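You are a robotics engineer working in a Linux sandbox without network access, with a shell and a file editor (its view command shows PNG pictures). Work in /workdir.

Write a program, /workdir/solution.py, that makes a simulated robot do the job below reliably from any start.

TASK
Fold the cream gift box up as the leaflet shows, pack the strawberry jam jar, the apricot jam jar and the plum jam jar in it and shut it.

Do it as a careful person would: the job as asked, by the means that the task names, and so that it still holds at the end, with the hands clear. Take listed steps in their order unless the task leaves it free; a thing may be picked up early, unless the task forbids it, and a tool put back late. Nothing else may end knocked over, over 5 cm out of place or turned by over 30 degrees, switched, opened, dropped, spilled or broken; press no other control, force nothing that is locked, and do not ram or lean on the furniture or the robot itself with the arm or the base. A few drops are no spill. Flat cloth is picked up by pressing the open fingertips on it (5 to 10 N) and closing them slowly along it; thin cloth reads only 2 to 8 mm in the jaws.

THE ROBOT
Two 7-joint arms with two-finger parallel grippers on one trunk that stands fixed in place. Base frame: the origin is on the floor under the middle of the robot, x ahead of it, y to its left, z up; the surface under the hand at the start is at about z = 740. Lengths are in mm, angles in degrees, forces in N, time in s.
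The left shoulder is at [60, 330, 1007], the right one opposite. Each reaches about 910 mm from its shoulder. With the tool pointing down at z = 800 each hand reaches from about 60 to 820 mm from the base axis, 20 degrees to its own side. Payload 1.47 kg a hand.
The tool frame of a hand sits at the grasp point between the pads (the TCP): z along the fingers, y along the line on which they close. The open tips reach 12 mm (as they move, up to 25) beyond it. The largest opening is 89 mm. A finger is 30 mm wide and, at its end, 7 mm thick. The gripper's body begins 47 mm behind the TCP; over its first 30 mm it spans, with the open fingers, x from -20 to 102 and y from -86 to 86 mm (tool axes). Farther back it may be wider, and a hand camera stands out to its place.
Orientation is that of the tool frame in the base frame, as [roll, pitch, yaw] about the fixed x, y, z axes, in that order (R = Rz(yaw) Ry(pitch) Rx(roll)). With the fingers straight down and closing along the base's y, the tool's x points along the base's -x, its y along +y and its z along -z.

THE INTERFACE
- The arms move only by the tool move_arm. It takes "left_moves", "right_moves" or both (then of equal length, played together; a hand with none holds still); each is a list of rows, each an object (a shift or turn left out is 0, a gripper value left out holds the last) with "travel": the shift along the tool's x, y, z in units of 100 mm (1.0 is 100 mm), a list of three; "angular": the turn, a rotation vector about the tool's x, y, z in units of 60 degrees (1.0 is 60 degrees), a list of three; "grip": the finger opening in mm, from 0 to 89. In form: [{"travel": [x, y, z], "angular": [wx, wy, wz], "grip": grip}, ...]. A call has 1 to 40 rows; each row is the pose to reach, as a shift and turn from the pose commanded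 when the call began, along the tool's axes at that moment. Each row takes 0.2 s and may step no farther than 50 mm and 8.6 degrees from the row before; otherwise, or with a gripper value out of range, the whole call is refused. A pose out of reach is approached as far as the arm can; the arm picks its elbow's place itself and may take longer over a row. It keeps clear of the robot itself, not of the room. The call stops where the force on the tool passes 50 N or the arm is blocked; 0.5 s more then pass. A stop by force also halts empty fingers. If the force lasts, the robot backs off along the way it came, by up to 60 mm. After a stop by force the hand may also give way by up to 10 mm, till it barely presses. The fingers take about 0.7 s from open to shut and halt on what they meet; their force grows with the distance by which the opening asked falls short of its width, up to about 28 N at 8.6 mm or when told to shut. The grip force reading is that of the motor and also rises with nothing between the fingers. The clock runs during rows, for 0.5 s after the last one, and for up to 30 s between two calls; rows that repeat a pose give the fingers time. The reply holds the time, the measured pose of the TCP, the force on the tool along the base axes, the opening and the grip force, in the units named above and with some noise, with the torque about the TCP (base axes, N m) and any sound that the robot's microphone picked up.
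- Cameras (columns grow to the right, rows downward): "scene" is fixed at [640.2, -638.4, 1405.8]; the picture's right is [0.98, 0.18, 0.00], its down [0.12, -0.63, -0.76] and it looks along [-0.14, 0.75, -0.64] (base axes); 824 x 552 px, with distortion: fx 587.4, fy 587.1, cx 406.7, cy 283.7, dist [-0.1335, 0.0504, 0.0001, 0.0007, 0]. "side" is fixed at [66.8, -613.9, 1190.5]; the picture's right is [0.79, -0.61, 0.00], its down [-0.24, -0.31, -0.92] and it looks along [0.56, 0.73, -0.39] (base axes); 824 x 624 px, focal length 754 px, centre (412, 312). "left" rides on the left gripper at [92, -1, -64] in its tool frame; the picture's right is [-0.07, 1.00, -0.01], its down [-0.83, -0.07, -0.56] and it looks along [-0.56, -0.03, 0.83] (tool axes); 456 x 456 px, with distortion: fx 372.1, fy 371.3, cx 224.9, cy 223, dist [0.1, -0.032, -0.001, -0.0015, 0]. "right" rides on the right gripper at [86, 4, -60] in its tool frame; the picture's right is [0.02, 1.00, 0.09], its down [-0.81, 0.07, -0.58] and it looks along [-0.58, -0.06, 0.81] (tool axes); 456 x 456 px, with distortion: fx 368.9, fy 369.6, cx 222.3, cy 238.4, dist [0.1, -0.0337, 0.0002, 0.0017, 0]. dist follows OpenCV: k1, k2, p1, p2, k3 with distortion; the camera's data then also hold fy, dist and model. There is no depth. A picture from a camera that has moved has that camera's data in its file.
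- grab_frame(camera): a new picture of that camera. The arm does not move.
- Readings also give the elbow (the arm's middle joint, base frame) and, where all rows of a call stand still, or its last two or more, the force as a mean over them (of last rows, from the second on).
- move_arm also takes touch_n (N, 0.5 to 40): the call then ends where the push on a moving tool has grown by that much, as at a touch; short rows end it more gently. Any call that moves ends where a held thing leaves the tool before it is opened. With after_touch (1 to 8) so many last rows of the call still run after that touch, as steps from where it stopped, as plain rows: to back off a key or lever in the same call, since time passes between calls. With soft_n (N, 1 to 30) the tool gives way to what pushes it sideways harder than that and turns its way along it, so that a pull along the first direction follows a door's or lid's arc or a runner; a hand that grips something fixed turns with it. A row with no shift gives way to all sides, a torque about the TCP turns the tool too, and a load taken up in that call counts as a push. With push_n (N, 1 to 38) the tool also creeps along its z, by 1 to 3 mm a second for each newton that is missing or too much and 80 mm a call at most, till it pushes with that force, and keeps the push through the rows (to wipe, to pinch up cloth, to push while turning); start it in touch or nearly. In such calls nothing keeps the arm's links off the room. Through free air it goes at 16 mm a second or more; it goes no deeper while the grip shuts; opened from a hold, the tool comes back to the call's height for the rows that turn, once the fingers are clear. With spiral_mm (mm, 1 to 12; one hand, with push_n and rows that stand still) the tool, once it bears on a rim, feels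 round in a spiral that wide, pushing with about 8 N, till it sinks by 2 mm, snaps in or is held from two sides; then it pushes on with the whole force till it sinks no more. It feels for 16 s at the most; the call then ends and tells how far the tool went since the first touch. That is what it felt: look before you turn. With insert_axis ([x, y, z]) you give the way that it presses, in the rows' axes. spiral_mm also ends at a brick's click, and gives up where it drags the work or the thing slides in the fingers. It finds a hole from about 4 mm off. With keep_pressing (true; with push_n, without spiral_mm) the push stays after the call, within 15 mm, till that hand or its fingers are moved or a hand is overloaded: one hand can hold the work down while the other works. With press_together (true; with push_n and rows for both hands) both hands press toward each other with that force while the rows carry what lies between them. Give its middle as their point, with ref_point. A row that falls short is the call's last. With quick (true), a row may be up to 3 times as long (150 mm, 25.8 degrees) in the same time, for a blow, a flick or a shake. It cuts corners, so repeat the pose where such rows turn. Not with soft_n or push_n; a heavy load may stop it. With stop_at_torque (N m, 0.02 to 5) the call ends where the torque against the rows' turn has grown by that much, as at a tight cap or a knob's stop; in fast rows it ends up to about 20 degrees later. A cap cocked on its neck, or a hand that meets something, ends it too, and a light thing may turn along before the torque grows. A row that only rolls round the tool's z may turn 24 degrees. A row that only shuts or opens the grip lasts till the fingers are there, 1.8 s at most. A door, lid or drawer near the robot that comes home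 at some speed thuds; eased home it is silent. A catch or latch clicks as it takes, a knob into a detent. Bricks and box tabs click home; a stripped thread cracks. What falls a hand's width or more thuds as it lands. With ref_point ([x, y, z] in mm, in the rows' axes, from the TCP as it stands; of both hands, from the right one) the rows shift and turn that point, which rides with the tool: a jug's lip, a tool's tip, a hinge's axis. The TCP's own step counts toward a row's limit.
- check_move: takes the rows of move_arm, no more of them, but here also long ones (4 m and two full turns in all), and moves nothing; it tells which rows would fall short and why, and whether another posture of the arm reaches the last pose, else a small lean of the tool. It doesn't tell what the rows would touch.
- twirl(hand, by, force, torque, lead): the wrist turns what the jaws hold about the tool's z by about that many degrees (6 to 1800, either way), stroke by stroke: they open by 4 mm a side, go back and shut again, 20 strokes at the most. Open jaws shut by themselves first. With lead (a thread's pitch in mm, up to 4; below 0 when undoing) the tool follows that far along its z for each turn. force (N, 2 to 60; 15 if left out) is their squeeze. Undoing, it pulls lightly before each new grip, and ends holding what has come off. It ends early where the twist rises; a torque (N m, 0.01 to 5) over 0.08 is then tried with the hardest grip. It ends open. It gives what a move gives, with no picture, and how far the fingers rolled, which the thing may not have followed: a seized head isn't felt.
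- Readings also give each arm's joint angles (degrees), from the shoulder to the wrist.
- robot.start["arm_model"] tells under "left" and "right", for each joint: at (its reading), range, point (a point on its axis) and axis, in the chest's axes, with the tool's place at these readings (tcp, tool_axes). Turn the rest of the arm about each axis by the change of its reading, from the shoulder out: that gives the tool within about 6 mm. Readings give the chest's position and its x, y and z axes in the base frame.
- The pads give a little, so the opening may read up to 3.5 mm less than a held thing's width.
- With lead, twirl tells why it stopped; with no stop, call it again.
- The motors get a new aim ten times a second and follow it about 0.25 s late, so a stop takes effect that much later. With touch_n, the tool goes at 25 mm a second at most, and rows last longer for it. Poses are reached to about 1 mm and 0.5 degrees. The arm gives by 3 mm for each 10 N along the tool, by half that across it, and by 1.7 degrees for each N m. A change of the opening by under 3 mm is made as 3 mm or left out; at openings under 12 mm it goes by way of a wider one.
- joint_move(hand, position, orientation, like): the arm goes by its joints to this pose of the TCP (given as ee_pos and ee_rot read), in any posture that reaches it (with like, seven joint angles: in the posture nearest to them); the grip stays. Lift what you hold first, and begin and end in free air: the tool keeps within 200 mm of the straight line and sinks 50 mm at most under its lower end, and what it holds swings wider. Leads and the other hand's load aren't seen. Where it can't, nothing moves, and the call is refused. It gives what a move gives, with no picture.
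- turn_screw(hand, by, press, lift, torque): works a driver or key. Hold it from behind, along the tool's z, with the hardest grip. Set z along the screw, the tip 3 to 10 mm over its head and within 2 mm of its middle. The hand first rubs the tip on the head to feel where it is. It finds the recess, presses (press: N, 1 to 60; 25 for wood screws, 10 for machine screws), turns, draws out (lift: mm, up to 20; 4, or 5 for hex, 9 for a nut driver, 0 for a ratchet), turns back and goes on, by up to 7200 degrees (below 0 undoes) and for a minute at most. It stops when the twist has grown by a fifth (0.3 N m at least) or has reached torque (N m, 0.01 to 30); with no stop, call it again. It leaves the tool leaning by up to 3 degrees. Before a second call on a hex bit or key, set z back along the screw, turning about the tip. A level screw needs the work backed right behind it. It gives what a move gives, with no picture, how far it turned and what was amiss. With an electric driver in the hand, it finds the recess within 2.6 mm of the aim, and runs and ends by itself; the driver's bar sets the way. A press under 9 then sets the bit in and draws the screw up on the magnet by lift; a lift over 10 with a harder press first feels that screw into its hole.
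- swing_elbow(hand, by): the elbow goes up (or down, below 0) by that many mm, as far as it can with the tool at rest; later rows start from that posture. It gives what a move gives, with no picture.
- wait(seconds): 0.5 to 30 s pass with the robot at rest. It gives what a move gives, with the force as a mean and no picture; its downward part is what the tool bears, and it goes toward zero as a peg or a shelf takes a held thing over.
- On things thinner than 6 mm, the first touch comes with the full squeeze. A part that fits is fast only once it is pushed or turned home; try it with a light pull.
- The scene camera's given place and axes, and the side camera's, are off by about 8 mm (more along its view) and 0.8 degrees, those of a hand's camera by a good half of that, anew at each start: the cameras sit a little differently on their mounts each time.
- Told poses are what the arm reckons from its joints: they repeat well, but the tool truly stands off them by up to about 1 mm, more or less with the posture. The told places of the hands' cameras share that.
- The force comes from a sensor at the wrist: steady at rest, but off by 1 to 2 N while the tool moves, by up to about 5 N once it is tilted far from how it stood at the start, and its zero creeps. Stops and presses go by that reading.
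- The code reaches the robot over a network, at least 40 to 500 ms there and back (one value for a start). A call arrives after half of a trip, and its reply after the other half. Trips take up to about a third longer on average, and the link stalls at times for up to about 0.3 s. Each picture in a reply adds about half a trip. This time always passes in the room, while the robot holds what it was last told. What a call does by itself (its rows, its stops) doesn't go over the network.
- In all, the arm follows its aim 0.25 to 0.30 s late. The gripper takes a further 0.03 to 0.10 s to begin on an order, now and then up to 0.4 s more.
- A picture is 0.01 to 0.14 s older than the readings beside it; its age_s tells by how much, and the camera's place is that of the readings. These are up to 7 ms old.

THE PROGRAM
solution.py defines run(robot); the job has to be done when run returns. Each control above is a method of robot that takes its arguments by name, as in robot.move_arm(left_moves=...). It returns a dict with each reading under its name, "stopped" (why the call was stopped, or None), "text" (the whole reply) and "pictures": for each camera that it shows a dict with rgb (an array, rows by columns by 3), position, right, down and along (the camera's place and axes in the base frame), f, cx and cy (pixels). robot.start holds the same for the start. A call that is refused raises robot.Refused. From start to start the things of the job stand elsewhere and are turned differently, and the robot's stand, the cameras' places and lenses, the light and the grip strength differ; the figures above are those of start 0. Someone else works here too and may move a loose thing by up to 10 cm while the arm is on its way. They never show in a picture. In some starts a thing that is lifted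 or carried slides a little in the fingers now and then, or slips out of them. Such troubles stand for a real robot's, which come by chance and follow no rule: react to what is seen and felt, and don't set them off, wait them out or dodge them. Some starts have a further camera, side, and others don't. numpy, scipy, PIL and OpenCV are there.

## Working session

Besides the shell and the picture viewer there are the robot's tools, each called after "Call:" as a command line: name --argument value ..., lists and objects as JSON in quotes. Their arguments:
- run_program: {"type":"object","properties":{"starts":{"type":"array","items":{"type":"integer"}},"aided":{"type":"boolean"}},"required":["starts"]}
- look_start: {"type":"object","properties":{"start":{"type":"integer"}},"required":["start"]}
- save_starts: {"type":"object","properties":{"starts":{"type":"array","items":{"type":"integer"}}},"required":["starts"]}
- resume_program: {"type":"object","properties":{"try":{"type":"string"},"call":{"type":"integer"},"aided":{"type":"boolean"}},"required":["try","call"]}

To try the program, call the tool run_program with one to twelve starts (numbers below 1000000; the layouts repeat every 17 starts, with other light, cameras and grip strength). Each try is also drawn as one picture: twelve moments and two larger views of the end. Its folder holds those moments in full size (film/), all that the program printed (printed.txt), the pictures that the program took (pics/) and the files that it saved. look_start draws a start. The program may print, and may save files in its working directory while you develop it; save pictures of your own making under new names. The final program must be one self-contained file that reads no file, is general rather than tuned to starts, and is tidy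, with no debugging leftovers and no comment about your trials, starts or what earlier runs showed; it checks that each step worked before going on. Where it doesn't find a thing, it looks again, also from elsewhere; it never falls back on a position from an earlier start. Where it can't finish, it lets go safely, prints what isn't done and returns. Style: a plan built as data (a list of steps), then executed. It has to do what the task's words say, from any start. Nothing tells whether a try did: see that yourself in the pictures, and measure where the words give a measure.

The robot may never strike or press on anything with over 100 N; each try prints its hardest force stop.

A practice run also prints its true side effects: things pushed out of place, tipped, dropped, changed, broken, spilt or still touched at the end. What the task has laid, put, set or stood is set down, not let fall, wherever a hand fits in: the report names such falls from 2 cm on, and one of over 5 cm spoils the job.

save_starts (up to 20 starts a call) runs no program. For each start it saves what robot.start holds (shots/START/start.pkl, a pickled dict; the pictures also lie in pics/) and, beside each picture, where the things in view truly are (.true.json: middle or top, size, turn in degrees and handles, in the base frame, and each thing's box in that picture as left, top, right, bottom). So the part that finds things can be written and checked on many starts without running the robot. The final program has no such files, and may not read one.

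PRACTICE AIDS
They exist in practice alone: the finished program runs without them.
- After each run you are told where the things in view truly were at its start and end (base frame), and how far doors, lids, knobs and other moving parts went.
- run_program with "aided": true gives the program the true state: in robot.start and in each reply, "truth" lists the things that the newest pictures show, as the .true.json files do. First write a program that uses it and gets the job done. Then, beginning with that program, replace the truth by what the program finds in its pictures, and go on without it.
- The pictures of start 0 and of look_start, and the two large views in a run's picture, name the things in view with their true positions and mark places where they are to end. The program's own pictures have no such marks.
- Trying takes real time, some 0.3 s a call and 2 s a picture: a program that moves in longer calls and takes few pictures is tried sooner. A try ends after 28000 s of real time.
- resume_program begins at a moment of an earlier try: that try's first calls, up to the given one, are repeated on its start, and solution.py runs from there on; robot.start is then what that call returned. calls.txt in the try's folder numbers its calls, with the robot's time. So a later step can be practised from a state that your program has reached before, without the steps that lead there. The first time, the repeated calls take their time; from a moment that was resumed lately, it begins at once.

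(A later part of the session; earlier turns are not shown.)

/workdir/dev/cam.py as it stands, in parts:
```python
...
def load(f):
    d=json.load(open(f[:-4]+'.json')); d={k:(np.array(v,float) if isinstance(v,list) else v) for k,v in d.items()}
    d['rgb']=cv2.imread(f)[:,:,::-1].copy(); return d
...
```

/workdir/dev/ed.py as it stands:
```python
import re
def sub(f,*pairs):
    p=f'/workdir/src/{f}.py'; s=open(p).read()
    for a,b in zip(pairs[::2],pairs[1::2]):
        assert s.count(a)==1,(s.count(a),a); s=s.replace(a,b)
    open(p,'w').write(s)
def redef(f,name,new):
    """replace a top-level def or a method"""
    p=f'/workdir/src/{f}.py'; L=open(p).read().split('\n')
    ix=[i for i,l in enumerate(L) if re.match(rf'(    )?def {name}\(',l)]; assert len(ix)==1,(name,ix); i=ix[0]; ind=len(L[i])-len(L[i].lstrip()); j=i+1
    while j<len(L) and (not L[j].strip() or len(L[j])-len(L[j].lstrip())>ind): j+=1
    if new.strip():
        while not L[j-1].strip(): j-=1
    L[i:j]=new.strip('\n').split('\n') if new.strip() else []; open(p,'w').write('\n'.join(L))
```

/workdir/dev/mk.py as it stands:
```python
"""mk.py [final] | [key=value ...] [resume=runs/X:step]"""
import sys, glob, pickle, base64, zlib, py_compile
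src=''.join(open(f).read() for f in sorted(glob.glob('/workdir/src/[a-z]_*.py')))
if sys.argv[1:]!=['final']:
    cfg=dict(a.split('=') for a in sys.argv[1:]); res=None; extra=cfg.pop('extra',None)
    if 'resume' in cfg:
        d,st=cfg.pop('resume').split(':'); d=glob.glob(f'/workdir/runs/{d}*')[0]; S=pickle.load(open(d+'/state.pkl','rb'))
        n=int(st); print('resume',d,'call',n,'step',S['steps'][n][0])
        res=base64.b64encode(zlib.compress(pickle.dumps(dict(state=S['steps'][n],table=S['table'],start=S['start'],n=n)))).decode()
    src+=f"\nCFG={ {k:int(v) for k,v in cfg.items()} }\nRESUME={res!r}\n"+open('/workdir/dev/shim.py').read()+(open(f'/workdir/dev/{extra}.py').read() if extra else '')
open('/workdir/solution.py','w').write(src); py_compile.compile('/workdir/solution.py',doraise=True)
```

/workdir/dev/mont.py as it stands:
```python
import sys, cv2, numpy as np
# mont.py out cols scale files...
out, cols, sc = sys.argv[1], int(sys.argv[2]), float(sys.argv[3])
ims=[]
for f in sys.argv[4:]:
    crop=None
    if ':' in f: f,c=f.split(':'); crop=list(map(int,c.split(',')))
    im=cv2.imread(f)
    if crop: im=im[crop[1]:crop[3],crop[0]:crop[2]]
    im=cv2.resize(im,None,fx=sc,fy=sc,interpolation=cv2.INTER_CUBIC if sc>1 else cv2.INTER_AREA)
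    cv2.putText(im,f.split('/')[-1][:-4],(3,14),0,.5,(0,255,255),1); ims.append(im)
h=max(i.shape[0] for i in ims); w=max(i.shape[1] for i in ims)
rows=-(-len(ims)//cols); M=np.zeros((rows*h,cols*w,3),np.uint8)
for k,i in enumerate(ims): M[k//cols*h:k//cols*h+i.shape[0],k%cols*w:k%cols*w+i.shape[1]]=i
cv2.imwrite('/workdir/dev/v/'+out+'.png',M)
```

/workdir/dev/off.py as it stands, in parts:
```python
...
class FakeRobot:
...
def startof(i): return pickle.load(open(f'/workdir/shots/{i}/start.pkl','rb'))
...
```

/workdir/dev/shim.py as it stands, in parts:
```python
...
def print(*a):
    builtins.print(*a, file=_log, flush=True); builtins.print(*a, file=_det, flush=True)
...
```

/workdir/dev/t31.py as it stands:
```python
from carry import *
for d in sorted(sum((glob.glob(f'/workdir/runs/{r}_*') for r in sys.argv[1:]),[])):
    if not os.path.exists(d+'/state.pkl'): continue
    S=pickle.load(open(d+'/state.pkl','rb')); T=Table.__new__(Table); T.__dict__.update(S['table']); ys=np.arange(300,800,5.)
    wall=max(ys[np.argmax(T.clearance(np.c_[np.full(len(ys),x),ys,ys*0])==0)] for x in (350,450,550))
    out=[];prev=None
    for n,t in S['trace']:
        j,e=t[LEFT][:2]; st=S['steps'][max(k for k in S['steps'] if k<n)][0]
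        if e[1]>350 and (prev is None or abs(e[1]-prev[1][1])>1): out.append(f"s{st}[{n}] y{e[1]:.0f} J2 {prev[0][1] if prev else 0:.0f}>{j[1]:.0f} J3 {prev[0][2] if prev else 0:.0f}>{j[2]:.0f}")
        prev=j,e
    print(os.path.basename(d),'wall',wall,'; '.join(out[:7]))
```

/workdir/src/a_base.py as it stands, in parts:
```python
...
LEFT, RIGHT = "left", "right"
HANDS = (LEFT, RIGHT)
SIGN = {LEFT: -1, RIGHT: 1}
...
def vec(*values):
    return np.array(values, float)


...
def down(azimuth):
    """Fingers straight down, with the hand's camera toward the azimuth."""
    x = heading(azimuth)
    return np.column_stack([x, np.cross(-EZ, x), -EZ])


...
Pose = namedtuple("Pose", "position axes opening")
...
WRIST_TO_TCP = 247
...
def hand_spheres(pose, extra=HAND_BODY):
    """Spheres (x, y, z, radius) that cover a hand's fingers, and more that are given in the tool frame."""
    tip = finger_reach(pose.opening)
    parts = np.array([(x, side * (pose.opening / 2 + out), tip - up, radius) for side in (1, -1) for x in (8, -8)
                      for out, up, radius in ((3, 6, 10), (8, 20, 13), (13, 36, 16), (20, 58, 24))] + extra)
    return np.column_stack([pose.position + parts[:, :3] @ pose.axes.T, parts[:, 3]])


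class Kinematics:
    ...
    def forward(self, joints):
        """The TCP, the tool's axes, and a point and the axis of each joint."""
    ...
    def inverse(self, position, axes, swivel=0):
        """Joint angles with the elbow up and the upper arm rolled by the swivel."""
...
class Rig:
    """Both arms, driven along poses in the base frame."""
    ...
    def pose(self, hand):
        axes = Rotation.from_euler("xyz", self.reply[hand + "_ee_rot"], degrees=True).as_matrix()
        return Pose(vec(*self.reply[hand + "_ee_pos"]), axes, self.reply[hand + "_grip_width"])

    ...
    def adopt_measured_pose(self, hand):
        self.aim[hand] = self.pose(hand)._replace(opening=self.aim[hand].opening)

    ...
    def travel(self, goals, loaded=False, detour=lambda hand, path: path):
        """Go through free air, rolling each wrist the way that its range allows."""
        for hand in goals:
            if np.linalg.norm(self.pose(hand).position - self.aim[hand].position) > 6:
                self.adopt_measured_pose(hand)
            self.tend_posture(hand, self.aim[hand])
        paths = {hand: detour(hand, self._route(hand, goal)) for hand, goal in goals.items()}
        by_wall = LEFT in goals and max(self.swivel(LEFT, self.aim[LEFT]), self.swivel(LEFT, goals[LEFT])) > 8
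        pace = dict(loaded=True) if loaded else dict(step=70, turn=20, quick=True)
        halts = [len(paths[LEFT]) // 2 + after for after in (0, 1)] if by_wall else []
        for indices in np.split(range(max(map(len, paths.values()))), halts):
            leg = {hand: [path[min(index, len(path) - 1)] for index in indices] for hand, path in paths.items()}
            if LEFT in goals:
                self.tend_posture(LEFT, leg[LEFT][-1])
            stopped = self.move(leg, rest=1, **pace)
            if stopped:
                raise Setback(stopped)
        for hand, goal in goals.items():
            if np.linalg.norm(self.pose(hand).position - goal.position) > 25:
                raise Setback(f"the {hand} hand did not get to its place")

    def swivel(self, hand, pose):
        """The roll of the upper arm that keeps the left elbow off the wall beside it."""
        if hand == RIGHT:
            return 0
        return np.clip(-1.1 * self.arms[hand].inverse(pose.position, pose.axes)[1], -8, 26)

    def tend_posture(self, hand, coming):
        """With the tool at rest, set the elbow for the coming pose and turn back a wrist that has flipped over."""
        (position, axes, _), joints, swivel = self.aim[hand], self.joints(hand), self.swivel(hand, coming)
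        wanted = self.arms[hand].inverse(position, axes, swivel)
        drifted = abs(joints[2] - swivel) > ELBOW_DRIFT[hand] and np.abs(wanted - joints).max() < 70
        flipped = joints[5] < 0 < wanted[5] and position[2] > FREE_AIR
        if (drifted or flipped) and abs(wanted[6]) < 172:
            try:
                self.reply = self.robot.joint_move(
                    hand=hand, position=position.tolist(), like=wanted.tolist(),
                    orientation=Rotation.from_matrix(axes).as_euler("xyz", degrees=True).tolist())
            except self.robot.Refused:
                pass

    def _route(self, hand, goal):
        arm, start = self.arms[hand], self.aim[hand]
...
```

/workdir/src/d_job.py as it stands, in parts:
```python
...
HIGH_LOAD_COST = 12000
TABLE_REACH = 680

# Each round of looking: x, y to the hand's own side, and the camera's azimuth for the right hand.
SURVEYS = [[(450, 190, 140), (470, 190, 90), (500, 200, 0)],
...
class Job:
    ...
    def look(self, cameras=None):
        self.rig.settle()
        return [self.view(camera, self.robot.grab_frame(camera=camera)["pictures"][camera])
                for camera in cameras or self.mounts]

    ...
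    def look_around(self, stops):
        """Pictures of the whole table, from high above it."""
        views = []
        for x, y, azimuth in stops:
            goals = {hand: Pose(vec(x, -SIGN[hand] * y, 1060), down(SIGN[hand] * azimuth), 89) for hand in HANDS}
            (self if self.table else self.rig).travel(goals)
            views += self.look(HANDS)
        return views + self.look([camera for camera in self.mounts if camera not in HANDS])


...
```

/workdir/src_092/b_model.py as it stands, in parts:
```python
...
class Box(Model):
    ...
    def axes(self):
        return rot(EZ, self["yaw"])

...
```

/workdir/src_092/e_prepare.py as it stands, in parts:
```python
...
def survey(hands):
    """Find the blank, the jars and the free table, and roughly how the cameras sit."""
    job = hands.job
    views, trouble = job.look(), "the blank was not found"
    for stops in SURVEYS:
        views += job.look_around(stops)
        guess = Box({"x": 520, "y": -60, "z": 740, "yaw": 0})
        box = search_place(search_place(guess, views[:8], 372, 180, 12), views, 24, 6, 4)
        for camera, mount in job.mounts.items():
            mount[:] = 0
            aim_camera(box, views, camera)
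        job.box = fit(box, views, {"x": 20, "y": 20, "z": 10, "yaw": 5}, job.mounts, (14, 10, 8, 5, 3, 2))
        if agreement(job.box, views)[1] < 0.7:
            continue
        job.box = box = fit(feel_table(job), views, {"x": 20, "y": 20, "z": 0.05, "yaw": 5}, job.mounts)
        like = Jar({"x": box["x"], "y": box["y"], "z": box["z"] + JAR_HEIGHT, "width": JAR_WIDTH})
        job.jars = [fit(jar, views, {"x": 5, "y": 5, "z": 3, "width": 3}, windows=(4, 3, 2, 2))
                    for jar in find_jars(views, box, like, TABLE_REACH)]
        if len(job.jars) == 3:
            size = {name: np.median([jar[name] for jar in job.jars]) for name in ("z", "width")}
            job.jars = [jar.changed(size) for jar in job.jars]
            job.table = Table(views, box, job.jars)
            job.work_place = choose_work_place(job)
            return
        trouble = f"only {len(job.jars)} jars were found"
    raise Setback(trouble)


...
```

```bash
cd /workdir/dev && sed -i "s/    S=pickle.load(open(d+'\/state.pkl','rb')); T=/    S=pickle.load(open(d+'\/state.pkl','rb'))\n    if not S['table']: continue\n    T=/" t31.py && python3 t31.py 096 | tail -5; cat > t32.py <<'EOF'
from carry import *
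for arg in sys.argv[1:]:
    r,a,b=arg.split(':'); a,b=int(a),int(b)
    S=pickle.load(open(f'/workdir/runs/{r}/state.pkl','rb')); calls={int(l.split()[0]):l.split()[3] for l in open(f'/workdir/runs/{r}/calls.txt')}; print(r); H=os.environ.get('H',LEFT)
    for n,t in S['trace']:
        if a<=n<=b: print(n,calls[n][:5],np.round(t[H][0]),np.round(t[H][1]),np.round(t[H][2]),np.round(t[H][3]))
EOF
python3 t32.py 096_start20423:0:14 096_start20320:256:268 091_start40:0:9; grep -E "leant" ../runs/096_start20423/detail.txt | head -3; python3 mont.py a 2 0.8 ../runs/096_start20423/pics/000_scene.png ../runs/096_start20423/pics/000_left.png
```

```text
096_start20527 wall 525.0 s15[365] y352 J2 -0>27 J3 7>5
096_start20637 wall 730.0 
096_start20753 wall 475.0 
096_start20861 wall 645.0 s0[1] y361 J2 0>-20 J3 0>-8
096_start20976 wall 445.0 
096_start20423
1 wait [-107.  -23.   96.  106.   24.   73.  162.] [ 145.  231. 1275.] [559. 333. 998.] [-180.    0.  180.]
6 move_ [-94.  10. 104. 111. -11.  72.  96.] [ 108.  372. 1298.] [ 526.  289. 1018.] [180.  -0.  82.]
7 wait [-94.  10. 104. 111. -11.  72.  96.] [ 108.  372. 1298.] [ 526.  289. 1018.] [180.  -0.  82.]
12 move_ [-93.  12. 105. 111. -13.  72.  90.] [ 108.  383. 1296.] [ 524.  284. 1018.] [180.  -0.  74.]
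13 wait [-93.  12. 105. 111. -13.  72.  90.] [ 108.  383. 1296.] [ 524.  284. 1018.] [180.  -0.  74.]
096_start20320
256 move_ [-28.  -7.   8. 161.  49.  57. 119.] [  77.  331. 1304.] [313. 292. 802.] [-138.   -0.  178.]
257 move_ [-18.  -3.  16. 164.  68.  47. 116.] [  98.  327. 1302.] [312. 221. 775.] [-138.   -0.  178.]
258 move_ [-12.  10.  21. 148.  69.  42. 126.] [ 159.  332. 1288.] [400. 164. 779.] [-138.   -0.  178.]
259 move_ [-21.  -1.  10. 145.  49.  59. 131.] [ 109.  339. 1301.] [411. 268. 846.] [-138.   -0.  178.]
260 wait [-21.  -1.  10. 145.  49.  59. 131.] [ 108.  339. 1301.] [411. 268. 846.] [-138.   -0.  178.]
265 joint [-21.  -1.  10. 145.  49.  59. 131.] [ 108.  339. 1301.] [411. 268. 846.] [-138.   -0.  178.]
266 move_ [-19.  27.   9. 116.  45.  58. 136.] [ 232.  379. 1245.] [550. 284. 802.] [-138.   -0.  178.]
267 move_ [-13.  29.  13. 119.  51.  49. 137.] [ 245.  360. 1238.] [547. 213. 776.] [-138.   -0.  178.]
268 move_ [-12.  14.  22. 144.  84.  35. 105.] [ 177.  334. 1281.] [451. 161. 779.] [-138.   14.  178.]
091_start40
1 wait [-98. -26.  83. 116.  28.  70. 154.] [ 130.  215. 1273.] [524. 370. 974.] [-180.    0.  180.]
6 joint [-98. -26.  83. 116.  28.  70. 154.] [ 130.  215. 1273.] [524. 370. 974.] [-180.    0.  180.]
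7 move_ [-65. -16.  61. 118.  15.  70.  64.] [  77.  259. 1296.] [ 499.  310. 1003.] [180.  -0.  74.]
8 joint [-10.  -7.  12. 119.   2.  68.  74.] [  76.  322. 1304.] [ 499.  310. 1003.] [-180.    0.   73.]
9 move_ [  1. -11.   9. 118.   2.  73. -24.] [  54.  322. 1304.] [ 475.  250. 1031.] [-180.   -0.  -33.]
```

View /workdir/dev/v/a.png

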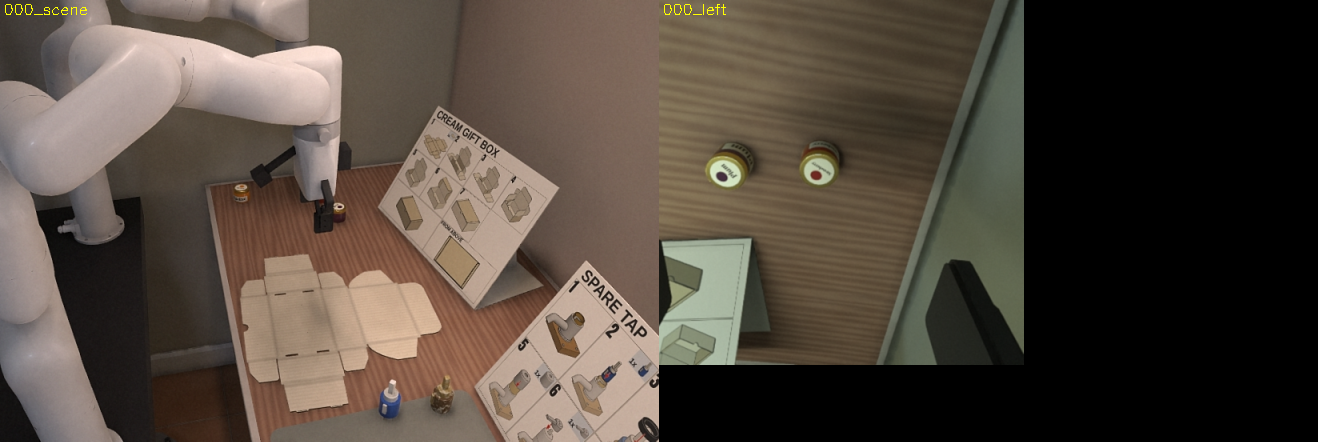

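Call:
save_starts --starts '[30011,30028,30045,30062,30018,30035,30052,30069,30008,30025,30009,30026,30020,30037,30015,30032,30010,30013,30007,30012]'

```text
shots/30011: start.pkl, pics/000_scene.true.json, pics/000_right.true.json, pics/000_left.true.json, pics/000_side.true.json
shots/30028: start.pkl, pics/000_scene.true.json, pics/000_right.true.json, pics/000_left.true.json, pics/000_side.true.json
shots/30045: start.pkl, pics/000_scene.true.json, pics/000_right.true.json, pics/000_left.true.json, pics/000_side.true.json
shots/30062: start.pkl, pics/000_scene.true.json, pics/000_right.true.json, pics/000_left.true.json, pics/000_side.true.json
shots/30018: start.pkl, pics/000_scene.true.json, pics/000_right.true.json, pics/000_left.true.json, pics/000_side.true.json
shots/30035: start.pkl, pics/000_scene.true.json, pics/000_right.true.json, pics/000_left.true.json, pics/000_side.true.json
shots/30052: start.pkl, pics/000_scene.true.json, pics/000_right.true.json, pics/000_left.true.json, pics/000_side.true.json
shots/30069: start.pkl, pics/000_scene.true.json, pics/000_right.true.json, pics/000_left.true.json, pics/000_side.true.json
shots/30008: start.pkl, pics/000_scene.true.json, pics/000_right.true.json, pics/000_left.true.json, pics/000_side.true.json
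shots/30025: start.pkl, pics/000_scene.true.json, pics/000_right.true.json, pics/000_left.true.json, pics/000_side.true.json
shots/30009: start.pkl, pics/000_scene.true.json, pics/000_right.true.json, pics/000_left.true.json, pics/000_side.true.json
shots/30026: start.pkl, pics/000_scene.true.json, pics/000_right.true.json, pics/000_left.true.json, pics/000_side.true.json
shots/30020: start.pkl, pics/000_scene.true.json, pics/000_right.true.json, pics/000_left.true.json, pics/000_side.true.json
shots/30037: start.pkl, pics/000_scene.true.json, pics/000_right.true.json, pics/000_left.true.json, pics/000_side.true.json
shots/30015: start.pkl, pics/000_scene.true.json, pics/000_right.true.json, pics/000_left.true.json, pics/000_side.true.json
shots/30032: start.pkl, pics/000_scene.true.json, pics/000_right.true.json, pics/000_left.true.json, pics/000_side.true.json
shots/30010: start.pkl, pics/000_scene.true.json, pics/000_right.true.json, pics/000_left.true.json, pics/000_side.true.json
shots/30013: start.pkl, pics/000_scene.true.json, pics/000_right.true.json, pics/000_left.true.json, pics/000_side.true.json
shots/30007: start.pkl, pics/000_scene.true.json, pics/000_right.true.json, pics/000_left.true.json, pics/000_side.true.json
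shots/30012: start.pkl, pics/000_scene.true.json, pics/000_right.true.json, pics/000_left.true.json, pics/000_side.true.json
```

```bash
cd /workdir/dev && cat > t33.py <<'EOF'
from off import *
L=[]
for d in sorted(glob.glob('/workdir/shots/*')):
    st=startof(os.path.basename(d)); L.append((int(os.path.basename(d)),{h:vec(*st[h+'_joint angles']) for h in HANDS}))
for d in glob.glob('/workdir/runs/079_*')+glob.glob('/workdir/runs/09[136]_*'):
    S=pickle.load(open(d+'/state.pkl','rb')); L.append((int(d.split('start')[1]),{h:vec(*S['trace'][0][1][h][0]) for h in HANDS}))
st=startof(0); rig=Rig(FakeRobot(st),st); print(len(L), [r for r in st['arm_model'][LEFT]['range']])
for h in HANDS:
    arm=rig.arms[h]; goal=Pose(vec(450,-SIGN[h]*190,1060),down(SIGN[h]*140),89); rows=[]
    for n,J in L:
        w=arm.inverse(goal.position,goal.axes,rig.swivel(h,goal)); w[6]=np.clip(J[h][6],-150,150); M=[]
        for t in np.linspace(0,1,21):
            tcp,tool,P,A=arm.forward(J[h]+t*(w-J[h])); sp=hand_spheres(Pose(tcp,tool,89)); M.append((P[3][1]+105*abs(A[3][1]),P[5][1],(sp[:,1]+sp[:,3]).max(),(sp[:,0]+sp[:,3]).max(),-tcp[2]))
        M=np.array(M); rows.append((n,J[h],M[0],M.max(0)-M[0]))
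    print(h,'worst growth (elbow y, wrist y, hand y, hand x, sink)',np.max([r[3] for r in rows],0).round())
    for r in sorted(rows,key=lambda r:-abs(r[1][2]))[:6]+sorted(rows,key=lambda r:-r[3][0])[:2]+sorted(rows,key=lambda r:-r[3][2])[:2]: print(r[0],r[0]%17,r[1].round(),r[2].round(),r[3].round())
EOF
python3 t33.py
```

```text
83 [[-175.0, 175.0], [-116.0, 118.0], [-175.0, 175.0], [-3.0, 181.0], [-175.0, 175.0], [-95.0, 178.0], [-175.0, 175.0]]
left worst growth (elbow y, wrist y, hand y, hand x, sink) [183. 126. 151. 132. 131.]
20423 6 [-107.  -23.   96.  106.   24.   73.  162.] [ 326.  309.  421.  634. -998.] [93.  0.  0.  0.  0.]
30007 2 [-101.  -29.   89.  109.   30.   74.  159.] [ 292.  292.  408.  623. -986.] [126.   0.   0.   0.   0.]
40 6 [-98. -26.  83. 116.  28.  70. 154.] [ 306.  336.  458.  599. -974.] [113.   0.   0.   0.   0.]
4 4 [-98. -27.  82. 115.  28.  72. 153.] [ 301.  335.  457.  600. -981.] [117.   0.   0.   0.   0.]
20009 0 [-83. -18.  73. 112.  18.  74. 164.] [  347.   321.   430.   592. -1020.] [71.  0.  0.  0.  0.]
30045 6 [-90. -22.  71. 116.  22.  73. 153.] [  325.   364.   487.   577. -1006.] [93.  0.  0.  0.  0.]
20320 5 [-63. -45.  32. 129.  22.  92. 142.] [  235.   346.   481.   425. -1078.] [183.   0.   0. 106.  18.]
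38 4 [-64. -37.  52. 125.  29.  81. 157.] [  264.   279.   397.   511. -1026.] [154.   0.   0.  16.   0.]
15 15 [  38.   -7.    4.  112.    0.   76. -139.] [  397.    86.   125.   465. -1047.] [ 22. 126. 151.  56.   0.]
20976 15 [  36.  -11.    3.  115.    0.   76. -141.] [  411.   108.   149.   462. -1050.] [  8. 104. 128.  59.   0.]
right worst growth (elbow y, wrist y, hand y, hand x, sink) [283. 170. 161.  71.  31.]
27 10 [ 110.  -40.  -85.  107.  -41.   80. -145.] [-415. -329. -197.  623. -986.] [179. 113.  95.   0.   0.]
27 10 [ 110.  -40.  -85.  107.  -41.   80. -145.] [-415. -329. -197.  623. -986.] [179. 113.  95.   0.   0.]
20861 2 [ -51.   31.   73.   97.  -30.   75. -153.] [-340. -302. -178.  672. -982.] [126. 111.  77.   0.  26.]
33 16 [ -40.   32.   69.   96.  -31.   74. -145.] [-321. -234. -101.  667. -970.] [108.  65.  15.   0.  19.]
30032 10 [  89.  -36.  -67.  121.  -34.   77. -145.] [-408. -324. -192.  554. -997.] [173. 108.  90.   0.   0.]
30015 10 [  80.  -36.  -61.  127.  -32.   75. -146.] [-403. -325. -193.  529. -986.] [168. 109.  92.   0.   0.]
30020 15 [  81.  -60.  -44.  122.  -38.  106. -137.] [ -519.  -386.  -245.   450. -1091.] [283. 170. 142.  71.  31.]
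15 15 [  79.  -50.  -56.  128.  -39.   87. -141.] [ -473.  -362.  -226.   499. -1013.] [238. 146. 123.  23.   0.]
20976 15 [-58. -35.  38. 124.  21.  85. 153.] [ -111.  -333.  -279.   482. -1065.] [  0. 118. 161.  47.   5.]
32 15 [  68.  -44.  -48.  123.  -31.   90. -150.] [ -433.  -378.  -252.   486. -1062.] [198. 163. 151.  39.   2.]
```

```bash
cd /workdir/dev && python3 - <<'EOF'
import sys; sys.path.insert(0,'/workdir/dev')
from ed import *
sub('a_base','''        by_wall = LEFT in goals and max(self.swivel(LEFT, self.aim[LEFT]), self.swivel(LEFT, goals[LEFT])) > 8
''','''        by_wall = LEFT in goals and any(map(self._elbow_nears_wall, (self.aim[LEFT], goals[LEFT])))
''','''    def tend_posture(self''','''    def _elbow_nears_wall(self, pose):
        wrist = pose.position - WRIST_TO_TCP * pose.axes[:, 2]
        return self.swivel(LEFT, pose) > 8 or wrist[1] > self.arms[LEFT].shoulder[1] + 20

    def take_usual_posture(self, hand, position):
        """Go by the joints to a place in free air, with the elbow up and the wrist rolled about as it is."""
        arm = self.arms[hand]
        joints = arm.inverse(position, down(0), self.swivel(hand, Pose(position, down(0), 0)))
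        joints[6] = np.clip(self.joints(hand)[6], -140, 140)
        self._try_joint_move(hand, position, arm.forward(joints)[1], joints)
        self.adopt_measured_pose(hand)

    def tend_posture(self''','''            try:
                self.reply = self.robot.joint_move(
                    hand=hand, position=position.tolist(), like=wanted.tolist(),
                    orientation=Rotation.from_matrix(axes).as_euler("xyz", degrees=True).tolist())
            except self.robot.Refused:
                pass
''','''            self._try_joint_move(hand, position, axes, wanted)

    def _try_joint_move(self, hand, position, axes, joints):
        angles = Rotation.from_matrix(axes).as_euler("xyz", degrees=True)
        try:
            self.reply = self.robot.joint_move(hand=hand, position=position.tolist(), orientation=angles.tolist(),
                                               like=joints.tolist())
        except self.robot.Refused:
            pass
''')
sub('e_prepare','''    views, trouble = job.look(), "the blank was not found"
''','''    views, trouble = job.look(), "the blank was not found"
    for hand in sorted(HANDS, key=lambda name: abs(job.rig.aim[name].position[1])):
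        job.rig.take_usual_posture(hand, vec(450, -190 * SIGN[hand], SURVEY_HEIGHT))
''')
sub('d_job','vec(x, -SIGN[hand] * y, 1060), down(SIGN[hand] * azimuth), 89) for hand in HANDS}','vec(x, -SIGN[hand] * y, SURVEY_HEIGHT), down(SIGN[hand] * azimuth), 89)\n                     for hand in HANDS}','TABLE_REACH = 680\n','TABLE_REACH = 680\nSURVEY_HEIGHT = 1060\n')
EOF
grep -nE "^3[0-9] \[|SETBACK" ../runs/096_start20976/log.txt | tail -8; H=right python3 t32.py 096_start20976:660:680; cd ..; python3 dev/mk.py stop=1
```

```text
77:35 [640] t=946 back the box
79:36 [648] t=954 bend the tuck flap
81:37 [661] t=975 shut the lid
93:   SETBACK the right hand did not get to its place
96:35 [691] t=1025 back the box
98:36 [699] t=1035 bend the tuck flap
100:37 [704] t=1037 shut the lid
102:38 [717] t=1061 take the hands away
096_start20976
662 move_ [-141.  -19.  147.   92.   10.   73.  -91.] [ 183. -267. 1271.] [ 607. -224.  994.] [-180.    0.   96.]
663 move_ [-136.   -9.  147.  121.    6.   52.  -88.] [ 144. -289. 1290.] [ 531. -232.  892.] [-180.    0.   95.]
664 move_ [-133.   -2.  146.  135.   -1.   33.  -82.] [ 117. -312. 1299.] [ 519. -233.  873.] [170.   0.  96.]
665 move_ [-133.    1.  145.  142.   -7.   21.  -77.] [ 108. -322. 1301.] [ 517. -233.  866.] [163.   0.  96.]
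666 move_ [-134.    1.  144.  149.  -20.    8.  -66.] [ 107. -326. 1301.] [ 513. -233.  857.] [155.   0.  95.]
667 move_ [-135.   -1.  140.  150.  -54.   -1.  -37.] [ 116. -323. 1299.] [ 509. -233.  849.] [150.   0.  95.]
668 move_ [-98. -16.  98. 149. -68. -17. -17.] [ 124. -248. 1286.] [ 505. -233.  841.] [146.   0.  95.]
669 move_ [-96. -21.  97. 151. -62. -22. -21.] [ 125. -224. 1278.] [ 503. -233.  837.] [145.   0.  96.]
670 move_ [-129.   -0.  141.  148.  -11.   12.  -73.] [ 113. -317. 1300.] [ 503. -235.  840.] [160.   0.  95.]
671 move_ [-129.   -6.  141.  136.    5.   34.  -87.] [ 131. -294. 1294.] [ 506. -234.  843.] [174.   0.  95.]
672 move_ [-131.  -15.  142.  124.   12.   50.  -93.] [ 160. -265. 1280.] [ 509. -234.  840.] [-175.    0.   95.]
673 move_ [-133.  -18.  142.  121.   14.   54.  -94.] [ 172. -256. 1273.] [ 510. -234.  833.] [-172.   -0.   95.]
674 move_ [-132.  -13.  142.  119.   10.   59.  -91.] [ 156. -272. 1283.] [ 510. -234.  873.] [-172.   -0.   95.]
675 move_ [-127.   -6.  137.  111.    5.   73.  -87.] [ 131. -296. 1294.] [ 510. -234.  964.] [-172.   -0.   95.]
676 move_ [-175.    8.  169.  117.   -2.   71.  175.] [  70. -339. 1304.] [ 492. -380. 1018.] [180.  -0. 179.]
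677 move_ [-175.    8.  169.  117.   -2.   71.  175.] [  70. -339. 1304.] [ 492. -380. 1018.] [180.  -0. 179.]
678 move_ [-174.    8.  169.  118.   -2.   71.  175.] [  70. -339. 1304.] [ 492. -380. 1016.] [180.  -0. 179.]
679 move_ [-174.    8.  168.  120.   -1.   68.  175.] [  71. -340. 1304.] [ 491. -381. 1002.] [179.  -0. 179.]
680 move_ [-174.    8.  167.  122.   -1.   66.  175.] [  72. -341. 1304.] [ 490. -381.  990.] [179.  -0. 179.]
```

Call:
run_program --starts '[20423,30007,30045,30020]' --aided true

```text
start 20423: the program ran to its end; ended at 52 s after 33 calls; force stops 0; side effects: none; picture: runs/098_start20423/film.png
truly, at the start (base frame, mm): cream gift box middle [468.0, -100.0, 737.0], turned -95.0 degrees; strawberry jam jar middle [633.0, 334.0, 754.0], turned -119.0 degrees; cream gift box inside top [472.0, -100.0, 738.0], turned -95.0 degrees; apricot jam jar middle [428.0, 387.0, 754.0], turned -32.0 degrees; plum jam jar middle [647.0, 236.0, 754.0], turned -134.0 degrees; cream gift box back wall middle [553.0, -107.0, 737.0], turned to -0.0 degrees (shut 90.0, open 0.0); cream gift box front wall middle [383.0, -92.0, 737.0], turned to 0.0 degrees (shut 90.0, open 0.0); cream gift box right outer wall middle [457.0, -222.0, 737.0], turned to -0.0 degrees (shut 90.0, open 0.0); cream gift box right back ear middle [541.0, -222.0, 737.0], turned to 0.0 degrees (shut 90.0, open 0.0); cream gift box left outer wall middle [479.0, 22.0, 737.0], turned to -0.0 degrees (shut 90.0, open 0.0); cream gift box left back ear middle [562.0, 7.0, 737.0], turned to 0.0 degrees (shut 90.0, open 0.0); cream gift box lid middle [637.0, -115.0, 737.0], turned to -0.0 degrees (shut 90.0, open 0.0); cream gift box right wall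 top middle [454.0, -254.0, 737.0], turned to 0.0 degrees (shut 90.0, open 0.0); cream gift box left wall top middle [482.0, 55.0, 737.0], turned to 0.0 degrees (shut 90.0, open 0.0); cream gift box right front ear middle [374.0, -206.0, 737.0], turned to -0.0 degrees (shut 90.0, open 0.0); cream gift box left front ear middle [394.0, 22.0, 737.0], turned to -0.0 degrees (shut 90.0, open 0.0)
truly, at the end (base frame, mm): cream gift box middle [468.0, -100.0, 737.0], turned -95.0 degrees; strawberry jam jar middle [633.0, 334.0, 754.0], turned -119.0 degrees; cream gift box inside top [472.0, -100.0, 738.0], turned -95.0 degrees; apricot jam jar middle [428.0, 387.0, 754.0], turned -32.0 degrees; plum jam jar middle [647.0, 236.0, 754.0], turned -134.0 degrees; cream gift box front wall middle [383.0, -92.0, 737.0], turned to 0.0 degrees (shut 90.0, open 0.0); cream gift box back wall middle [553.0, -107.0, 737.0], turned to -0.0 degrees (shut 90.0, open 0.0); cream gift box right outer wall middle [457.0, -222.0, 737.0], turned to 0.0 degrees (shut 90.0, open 0.0); cream gift box left outer wall middle [479.0, 22.0, 737.0], turned to 0.0 degrees (shut 90.0, open 0.0); cream gift box right front ear middle [374.0, -206.0, 737.0], turned to 0.0 degrees (shut 90.0, open 0.0); cream gift box right back ear middle [541.0, -222.0, 737.0], turned to 0.0 degrees (shut 90.0, open 0.0); cream gift box left front ear middle [395.0, 22.0, 737.0], turned to -0.0 degrees (shut 90.0, open 0.0); cream gift box left back ear middle [562.0, 7.0, 737.0], turned to 0.0 degrees (shut 90.0, open 0.0); cream gift box right wall top middle [454.0, -254.0, 737.0], turned to -0.0 degrees (shut 90.0, open 0.0); cream gift box left wall top middle [482.0, 55.0, 737.0], turned to -0.0 degrees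 (shut 90.0, open 0.0); cream gift box lid middle [637.0, -115.0, 737.0], turned to -0.0 degrees (shut 90.0, open 0.0)
truly, parts that move: cream gift box back wall turns from 90 (shut) to 0 (open) degrees: -0 at the start, -0 to -0 on the way, -0 at the end; cream gift box front wall turns from 90 (shut) to 0 (open) degrees: 0 at the start, 0 to 0 on the way, 0 at the end; cream gift box right outer wall turns from 90 (shut) to 0 (open) degrees: -0 at the start, -0 to -0 on the way, 0 at the end; cream gift box right back ear turns from 90 (shut) to 0 (open) degrees: 0 at the start, 0 to 0 on the way, 0 at the end; cream gift box left outer wall turns from 90 (shut) to 0 (open) degrees: -0 at the start, -0 to -0 on the way, 0 at the end; cream gift box left back ear turns from 90 (shut) to 0 (open) degrees: 0 at the start, 0 to 0 on the way, 0 at the end; cream gift box lid turns from 90 (shut) to 0 (open) degrees: -0 at the start, -0 to -0 on the way, -0 at the end; cream gift box right wall top turns from 90 (shut) to 0 (open) degrees: 0 at the start, 0 to 0 on the way, -0 at the end

start 30007: the program ran to its end; ended at 51 s after 35 calls; force stops 0; side effects: none; picture: runs/098_start30007/film.png
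truly, at the start (base frame, mm): cream gift box middle [570.0, -127.0, 740.0], turned -76.0 degrees; strawberry jam jar middle [673.0, 277.0, 759.0], turned 6.0 degrees; cream gift box inside top [574.0, -126.0, 741.0], turned -76.0 degrees; apricot jam jar middle [625.0, 189.0, 759.0], turned -159.0 degrees; plum jam jar middle [490.0, 185.0, 759.0], turned 67.0 degrees; cream gift box front wall middle [487.0, -147.0, 740.0], turned to 0.0 degrees (shut 90.0, open 0.0); cream gift box left front ear middle [461.0, -35.0, 740.0], turned to -0.0 degrees (shut 90.0, open 0.0); cream gift box right front ear middle [515.0, -258.0, 740.0], turned to -0.0 degrees (shut 90.0, open 0.0); cream gift box left outer wall middle [541.0, -8.0, 740.0], turned to -0.0 degrees (shut 90.0, open 0.0); cream gift box left wall top middle [533.0, 24.0, 740.0], turned to 0.0 degrees (shut 90.0, open 0.0); cream gift box right outer wall middle [599.0, -246.0, 740.0], turned to -0.0 degrees (shut 90.0, open 0.0); cream gift box left inner wall middle [526.0, 55.0, 740.0], turned to 0.0 degrees (shut 90.0, open 0.0); cream gift box back wall middle [653.0, -106.0, 740.0], turned to -0.0 degrees (shut 90.0, open 0.0); cream gift box left back ear middle [624.0, 5.0, 740.0], turned to 0.0 degrees (shut 90.0, open 0.0); cream gift box right wall top middle [606.0, -277.0, 740.0], turned to 0.0 degrees (shut 90.0, open 0.0); cream gift box right inner wall middle [614.0, -308.0, 740.0], turned to 0.0 degrees (shut 90.0, open 0.0)
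truly, at the end (base frame, mm): cream gift box middle [570.0, -127.0, 740.0], turned -76.0 degrees; strawberry jam jar middle [673.0, 277.0, 759.0], turned 6.0 degrees; cream gift box inside top [574.0, -126.0, 741.0], turned -76.0 degrees; apricot jam jar middle [625.0, 189.0, 759.0], turned -159.0 degrees; plum jam jar middle [490.0, 185.0, 759.0], turned 67.0 degrees; cream gift box front wall middle [487.0, -147.0, 740.0], turned to 0.0 degrees (shut 90.0, open 0.0); cream gift box back wall middle [653.0, -106.0, 740.0], turned to -0.0 degrees (shut 90.0, open 0.0); cream gift box right outer wall middle [599.0, -246.0, 740.0], turned to 0.0 degrees (shut 90.0, open 0.0); cream gift box left outer wall middle [541.0, -7.0, 740.0], turned to 0.0 degrees (shut 90.0, open 0.0); cream gift box right front ear middle [515.0, -258.0, 740.0], turned to 0.0 degrees (shut 90.0, open 0.0); cream gift box left front ear middle [461.0, -35.0, 740.0], turned to 0.0 degrees (shut 90.0, open 0.0); cream gift box right back ear middle [679.0, -218.0, 740.0], turned to 0.0 degrees (shut 90.0, open 0.0); cream gift box left back ear middle [625.0, 5.0, 740.0], turned to 0.0 degrees (shut 90.0, open 0.0); cream gift box right wall top middle [606.0, -277.0, 740.0], turned to -0.0 degrees (shut 90.0, open 0.0); cream gift box left wall top middle [533.0, 24.0, 740.0], turned to -0.0 degrees (shut 90.0, open 0.0); cream gift box lid middle [735.0, -87.0, 740.0], turned to 0.0 degrees (shut 90.0, open 0.0)
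truly, parts that move: cream gift box front wall turns from 90 (shut) to 0 (open) degrees: 0 at the start, 0 to 0 on the way, 0 at the end; cream gift box left front ear turns from 90 (shut) to 0 (open) degrees: -0 at the start, -0 to -0 on the way, 0 at the end; cream gift box right front ear turns from 90 (shut) to 0 (open) degrees: -0 at the start, -0 to -0 on the way, 0 at the end; cream gift box left outer wall turns from 90 (shut) to 0 (open) degrees: -0 at the start, -0 to -0 on the way, 0 at the end; cream gift box left wall top turns from 90 (shut) to 0 (open) degrees: 0 at the start, 0 to 0 on the way, -0 at the end; cream gift box right outer wall turns from 90 (shut) to 0 (open) degrees: -0 at the start, -0 to -0 on the way, 0 at the end; cream gift box left inner wall turns from 90 (shut) to 0 (open) degrees: 0 at the start, 0 to 0 on the way, 0 at the end; cream gift box back wall turns from 90 (shut) to 0 (open) degrees: -0 at the start, -0 to -0 on the way, -0 at the end

start 30045: the program ran to its end; ended at 48 s after 33 calls; force stops 0; side effects: none; picture: runs/098_start30045/film.png
truly, at the start (base frame, mm): cream gift box middle [468.0, -100.0, 737.0], turned -95.0 degrees; strawberry jam jar middle [633.0, 334.0, 754.0], turned -119.0 degrees; cream gift box inside top [472.0, -100.0, 738.0], turned -95.0 degrees; apricot jam jar middle [428.0, 387.0, 754.0], turned -32.0 degrees; plum jam jar middle [647.0, 236.0, 754.0], turned -134.0 degrees; cream gift box front wall middle [383.0, -92.0, 737.0], turned to 0.0 degrees (shut 90.0, open 0.0); cream gift box left outer wall middle [479.0, 22.0, 737.0], turned to -0.0 degrees (shut 90.0, open 0.0); cream gift box left front ear middle [394.0, 22.0, 737.0], turned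 to -0.0 degrees (shut 90.0, open 0.0); cream gift box back wall middle [553.0, -107.0, 737.0], turned to -0.0 degrees (shut 90.0, open 0.0); cream gift box left wall top middle [482.0, 55.0, 737.0], turned to 0.0 degrees (shut 90.0, open 0.0); cream gift box left back ear middle [562.0, 7.0, 737.0], turned to 0.0 degrees (shut 90.0, open 0.0); cream gift box left inner wall middle [485.0, 86.0, 737.0], turned to 0.0 degrees (shut 90.0, open 0.0); cream gift box right outer wall middle [457.0, -222.0, 737.0], turned to -0.0 degrees (shut 90.0, open 0.0); cream gift box right front ear middle [374.0, -206.0, 737.0], turned to -0.0 degrees (shut 90.0, open 0.0); cream gift box right back ear middle [541.0, -222.0, 737.0], turned to 0.0 degrees (shut 90.0, open 0.0); cream gift box lid middle [637.0, -115.0, 737.0], turned to -0.0 degrees (shut 90.0, open 0.0)
truly, at the end (base frame, mm): cream gift box middle [468.0, -100.0, 737.0], turned -95.0 degrees; strawberry jam jar middle [633.0, 334.0, 754.0], turned -119.0 degrees; cream gift box inside top [472.0, -100.0, 738.0], turned -95.0 degrees; apricot jam jar middle [428.0, 387.0, 754.0], turned -32.0 degrees; plum jam jar middle [647.0, 236.0, 754.0], turned -134.0 degrees; cream gift box front wall middle [383.0, -92.0, 737.0], turned to 0.0 degrees (shut 90.0, open 0.0); cream gift box back wall middle [553.0, -107.0, 737.0], turned to -0.0 degrees (shut 90.0, open 0.0); cream gift box left outer wall middle [479.0, 22.0, 737.0], turned to 0.0 degrees (shut 90.0, open 0.0); cream gift box right outer wall middle [457.0, -222.0, 737.0], turned to 0.0 degrees (shut 90.0, open 0.0); cream gift box left front ear middle [394.0, 22.0, 737.0], turned to -0.0 degrees (shut 90.0, open 0.0); cream gift box right front ear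 middle [374.0, -206.0, 737.0], turned to 0.0 degrees (shut 90.0, open 0.0); cream gift box left back ear middle [562.0, 7.0, 737.0], turned to 0.0 degrees (shut 90.0, open 0.0); cream gift box right back ear middle [541.0, -222.0, 737.0], turned to 0.0 degrees (shut 90.0, open 0.0); cream gift box left wall top middle [482.0, 55.0, 737.0], turned to -0.0 degrees (shut 90.0, open 0.0); cream gift box right wall top middle [454.0, -254.0, 737.0], turned to -0.0 degrees (shut 90.0, open 0.0); cream gift box lid middle [637.0, -115.0, 737.0], turned to 0.0 degrees (shut 90.0, open 0.0)
truly, parts that move: cream gift box front wall turns from 90 (shut) to 0 (open) degrees: 0 at the start, 0 to 0 on the way, 0 at the end; cream gift box left outer wall turns from 90 (shut) to 0 (open) degrees: -0 at the start, -0 to -0 on the way, 0 at the end; cream gift box left front ear turns from 90 (shut) to 0 (open) degrees: -0 at the start, -0 to -0 on the way, -0 at the end; cream gift box back wall turns from 90 (shut) to 0 (open) degrees: -0 at the start, -0 to -0 on the way, -0 at the end; cream gift box left wall top turns from 90 (shut) to 0 (open) degrees: 0 at the start, 0 to 0 on the way, -0 at the end; cream gift box left back ear turns from 90 (shut) to 0 (open) degrees: 0 at the start, 0 to 0 on the way, 0 at the end; cream gift box left inner wall turns from 90 (shut) to 0 (open) degrees: 0 at the start, 0 to 0 on the way, 0 at the end; cream gift box right outer wall turns from 90 (shut) to 0 (open) degrees: -0 at the start, -0 to -0 on the way, 0 at the end

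start 30020: the program ran to its end; ended at 53 s after 33 calls; force stops 0; side effects: none; picture: runs/098_start30020/film.png
truly, at the start (base frame, mm): cream gift box middle [621.0, -327.0, 749.0], turned -48.0 degrees; strawberry jam jar middle [742.0, -80.0, 768.0], turned -108.0 degrees; cream gift box inside top [624.0, -324.0, 751.0], turned -48.0 degrees; apricot jam jar middle [635.0, -74.0, 768.0], turned -92.0 degrees; plum jam jar middle [798.0, -28.0, 768.0], turned -14.0 degrees; mixer handle middle [287.0, -464.0, 766.0], turned -42.0 degrees; cream gift box left front ear middle [481.0, -299.0, 749.0], turned to -0.0 degrees (shut 90.0, open 0.0); cream gift box left wall top middle [516.0, -212.0, 749.0], turned to 0.0 degrees (shut 90.0, open 0.0); cream gift box left inner wall middle [495.0, -189.0, 749.0], turned to 0.0 degrees (shut 90.0, open 0.0); cream gift box front wall middle [558.0, -384.0, 749.0], turned to 0.0 degrees (shut 90.0, open 0.0); cream gift box left outer wall middle [538.0, -236.0, 749.0], turned to -0.0 degrees (shut 90.0, open 0.0); new cartridge middle [419.0, -592.0, 787.0], turned -144.0 degrees; cartridge middle [488.0, -605.0, 787.0], turned -138.0 degrees; thrust ring middle [309.0, -598.0, 753.0], turned -144.0 degrees; cream gift box left back ear middle [606.0, -185.0, 749.0], turned to 0.0 degrees (shut 90.0, open 0.0)
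truly, at the end (base frame, mm): cream gift box middle [621.0, -327.0, 749.0], turned -48.0 degrees; strawberry jam jar middle [742.0, -80.0, 768.0], turned -108.0 degrees; cream gift box inside top [624.0, -324.0, 751.0], turned -48.0 degrees; apricot jam jar middle [635.0, -74.0, 768.0], turned -92.0 degrees; plum jam jar middle [798.0, -28.0, 768.0], turned -14.0 degrees; cream gift box front wall middle [558.0, -384.0, 749.0], turned to 0.0 degrees (shut 90.0, open 0.0); cream gift box back wall middle [684.0, -269.0, 749.0], turned to 0.0 degrees (shut 90.0, open 0.0); cream gift box left outer wall middle [538.0, -236.0, 749.0], turned to 0.0 degrees (shut 90.0, open 0.0); cream gift box right outer wall middle [703.0, -418.0, 749.0], turned to 0.0 degrees (shut 90.0, open 0.0); cream gift box left front ear middle [481.0, -299.0, 749.0], turned to 0.0 degrees (shut 90.0, open 0.0); cream gift box left back ear middle [606.0, -185.0, 749.0], turned to 0.0 degrees (shut 90.0, open 0.0); cream gift box right front ear middle [636.0, -469.0, 749.0], turned to 0.0 degrees (shut 90.0, open 0.0); cream gift box right back ear middle [760.0, -355.0, 749.0], turned to 0.0 degrees (shut 90.0, open 0.0); cream gift box left wall top middle [517.0, -212.0, 749.0], turned to -0.0 degrees (shut 90.0, open 0.0); cream gift box right wall top middle [725.0, -441.0, 749.0], turned to -0.0 degrees (shut 90.0, open 0.0); cream gift box lid middle [746.0, -213.0, 749.0], turned to -0.0 degrees (shut 90.0, open 0.0)
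truly, parts that move: cream gift box left front ear turns from 90 (shut) to 0 (open) degrees: -0 at the start, -0 to -0 on the way, 0 at the end; cream gift box left wall top turns from 90 (shut) to 0 (open) degrees: 0 at the start, 0 to 0 on the way, -0 at the end; cream gift box left inner wall turns from 90 (shut) to 0 (open) degrees: 0 at the start, 0 to 0 on the way, 0 at the end; cream gift box front wall turns from 90 (shut) to 0 (open) degrees: 0 at the start, 0 to 0 on the way, 0 at the end; cream gift box left outer wall turns from 90 (shut) to 0 (open) degrees: -0 at the start, -0 to -0 on the way, 0 at the end; cream gift box left back ear turns from 90 (shut) to 0 (open) degrees: 0 at the start, 0 to 0 on the way, 0 at the end; cream gift box left lid wing turns from 90 (shut) to 0 (open) degrees: 0 at the start, 0 to 0 on the way, 0 at the end; cream gift box back wall turns from 90 (shut) to 0 (open) degrees: -0 at the start, -0 to -0 on the way, 0 at the end
```

```bash
cd /workdir && for d in runs/097_*; do echo "== $d"; cut -c1-170 $d/log.txt; done; cd dev; python3 t32.py 097_start20423:0:14; H=right python3 t32.py 097_start30020:0:9; cd ..; python3 dev/mk.py final; awk 'length>120' solution.py; python3 dev/names.py | grep -v "unused local"
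```

```text
== runs/097_*
unused {'crease_wing'}
unused methods []
long lines []cut: 'runs/097_*/log.txt': No such file or directory
Traceback (most recent call last):
  File "/workdir/dev/t32.py", line 4, in <module>
    S=pickle.load(open(f'/workdir/runs/{r}/state.pkl','rb')); calls={int(l.split()[0]):l.split()[3] for l in open(f'/workdir/runs/{r}/calls.txt')}; print(r); H=os.environ.get('H',LEFT)
                  ~~~~^^^^^^^^^^^^^^^^^^^^^^^^^^^^^^^^^^^^^
FileNotFoundError: [Errno 2] No such file or directory: '/workdir/runs/097_start20423/state.pkl'
Traceback (most recent call last):
  File "/workdir/dev/t32.py", line 4, in <module>
    S=pickle.load(open(f'/workdir/runs/{r}/state.pkl','rb')); calls={int(l.split()[0]):l.split()[3] for l in open(f'/workdir/runs/{r}/calls.txt')}; print(r); H=os.environ.get('H',LEFT)
                  ~~~~^^^^^^^^^^^^^^^^^^^^^^^^^^^^^^^^^^^^^
FileNotFoundError: [Errno 2] No such file or directory: '/workdir/runs/097_start30020/state.pkl'
```

```bash
cd /workdir && for d in runs/098_*; do echo "== $d"; cut -c1-170 $d/log.txt; done; cd dev; python3 t32.py 098_start20423:0:14; H=right python3 t32.py 098_start30020:0:9; cd ..; cp -r src src_099; cp solution.py dev/final_099.py; wc -l solution.py; grep -c "dev shim" solution.py; python3 -c "
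print([(n,n%17) for n in (41010,42020,43034,44043,45052,46063,47066,48071,49087,50099)])"
```

```text
== runs/098_start20423
0 [0] t=0 find the blank and the jars
     err[ 0.3 -0.6  0.2 -0.1]  work [447.5   7.5 735.4 -90. ] jars [429. 387.] [635. 334.] [648. 235.]
HALT
== runs/098_start30007
0 [0] t=0 find the blank and the jars
     err[-0.4 -0.2  0.4 -0.3]  work [487.5 -62.5 738.6 -96. ] jars [675. 276.] [626. 188.] [490. 185.]
HALT
== runs/098_start30020
0 [0] t=0 find the blank and the jars
     err[-1.   1.7  0.1  0.5]  work [ 557.5 -267.5  747.9  -98. ] jars [633. -73.] [740. -78.] [795. -25.]
HALT
== runs/098_start30045
0 [0] t=0 find the blank and the jars
     err[-1.   0.1  0.2 -0.1]  work [447.5   7.5 735.4 -90. ] jars [633. 333.] [428. 387.] [646. 235.]
HALT
098_start20423
1 wait [-107.  -23.   96.  106.   24.   73.  162.] [ 145.  231. 1275.] [559. 333. 998.] [-180.    0.  180.]
6 joint [-107.  -23.   96.  106.   24.   73.  162.] [ 145.  231. 1275.] [559. 332. 998.] [-180.    0.  180.]
7 joint [  3. -13.  15. 115.   3.  77. 140.] [  41.  317. 1304.] [ 450.  190. 1060.] [180.   0. 123.]
8 move_ [ 11. -13.   8. 115.   2.  78.  54.] [  45.  326. 1304.] [ 450.  190. 1060.] [180.   0.  35.]
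9 move_ [ 19. -13.   1. 115.   0.  78. -33.] [  48.  333. 1304.] [ 450.  190. 1060.] [180.   0. -52.]
10 joint [  4. -13.  14. 115.   3.  78. -35.] [  43.  319. 1304.] [ 450.  190. 1060.] [-180.    0.  -52.]
11 move_ [  14.  -13.    5.  115.    1.   77. -121.] [  45.  329. 1304.] [ 450.  190. 1060.] [-180.    0. -140.]
12 wait [  14.  -13.    5.  115.    1.   77. -121.] [  45.  329. 1304.] [ 450.  190. 1060.] [-180.    0. -140.]
098_start30020
1 wait [  81.  -60.  -44.  122.  -38.  106. -137.] [  59. -567. 1188.] [ 375. -334. 1091.] [-180.   -0. -180.]
6 joint [  81.  -60.  -44.  122.  -38.  106. -137.] [  59. -566. 1188.] [ 375. -334. 1091.] [-180.   -0. -180.]
7 joint [  20.  -12.    0.  115.   -0.   78. -136.] [  49. -334. 1304.] [ 450. -189. 1060.] [-180.    0.  156.]
8 move_ [  19.  -13.    0.  115.    0.   78. -132.] [  47. -335. 1304.] [ 450. -191. 1060.] [180.  -0. 151.]
9 move_ [  19.  -13.    0.  115.    0.   78. -126.] [  47. -334. 1304.] [ 450. -191. 1060.] [180.  -0. 146.]
2004 solution.py
0
[(41010, 6), (42020, 13), (43034, 7), (44043, 13), (45052, 2), (46063, 10), (47066, 10), (48071, 12), (49087, 8), (50099, 0)]
```

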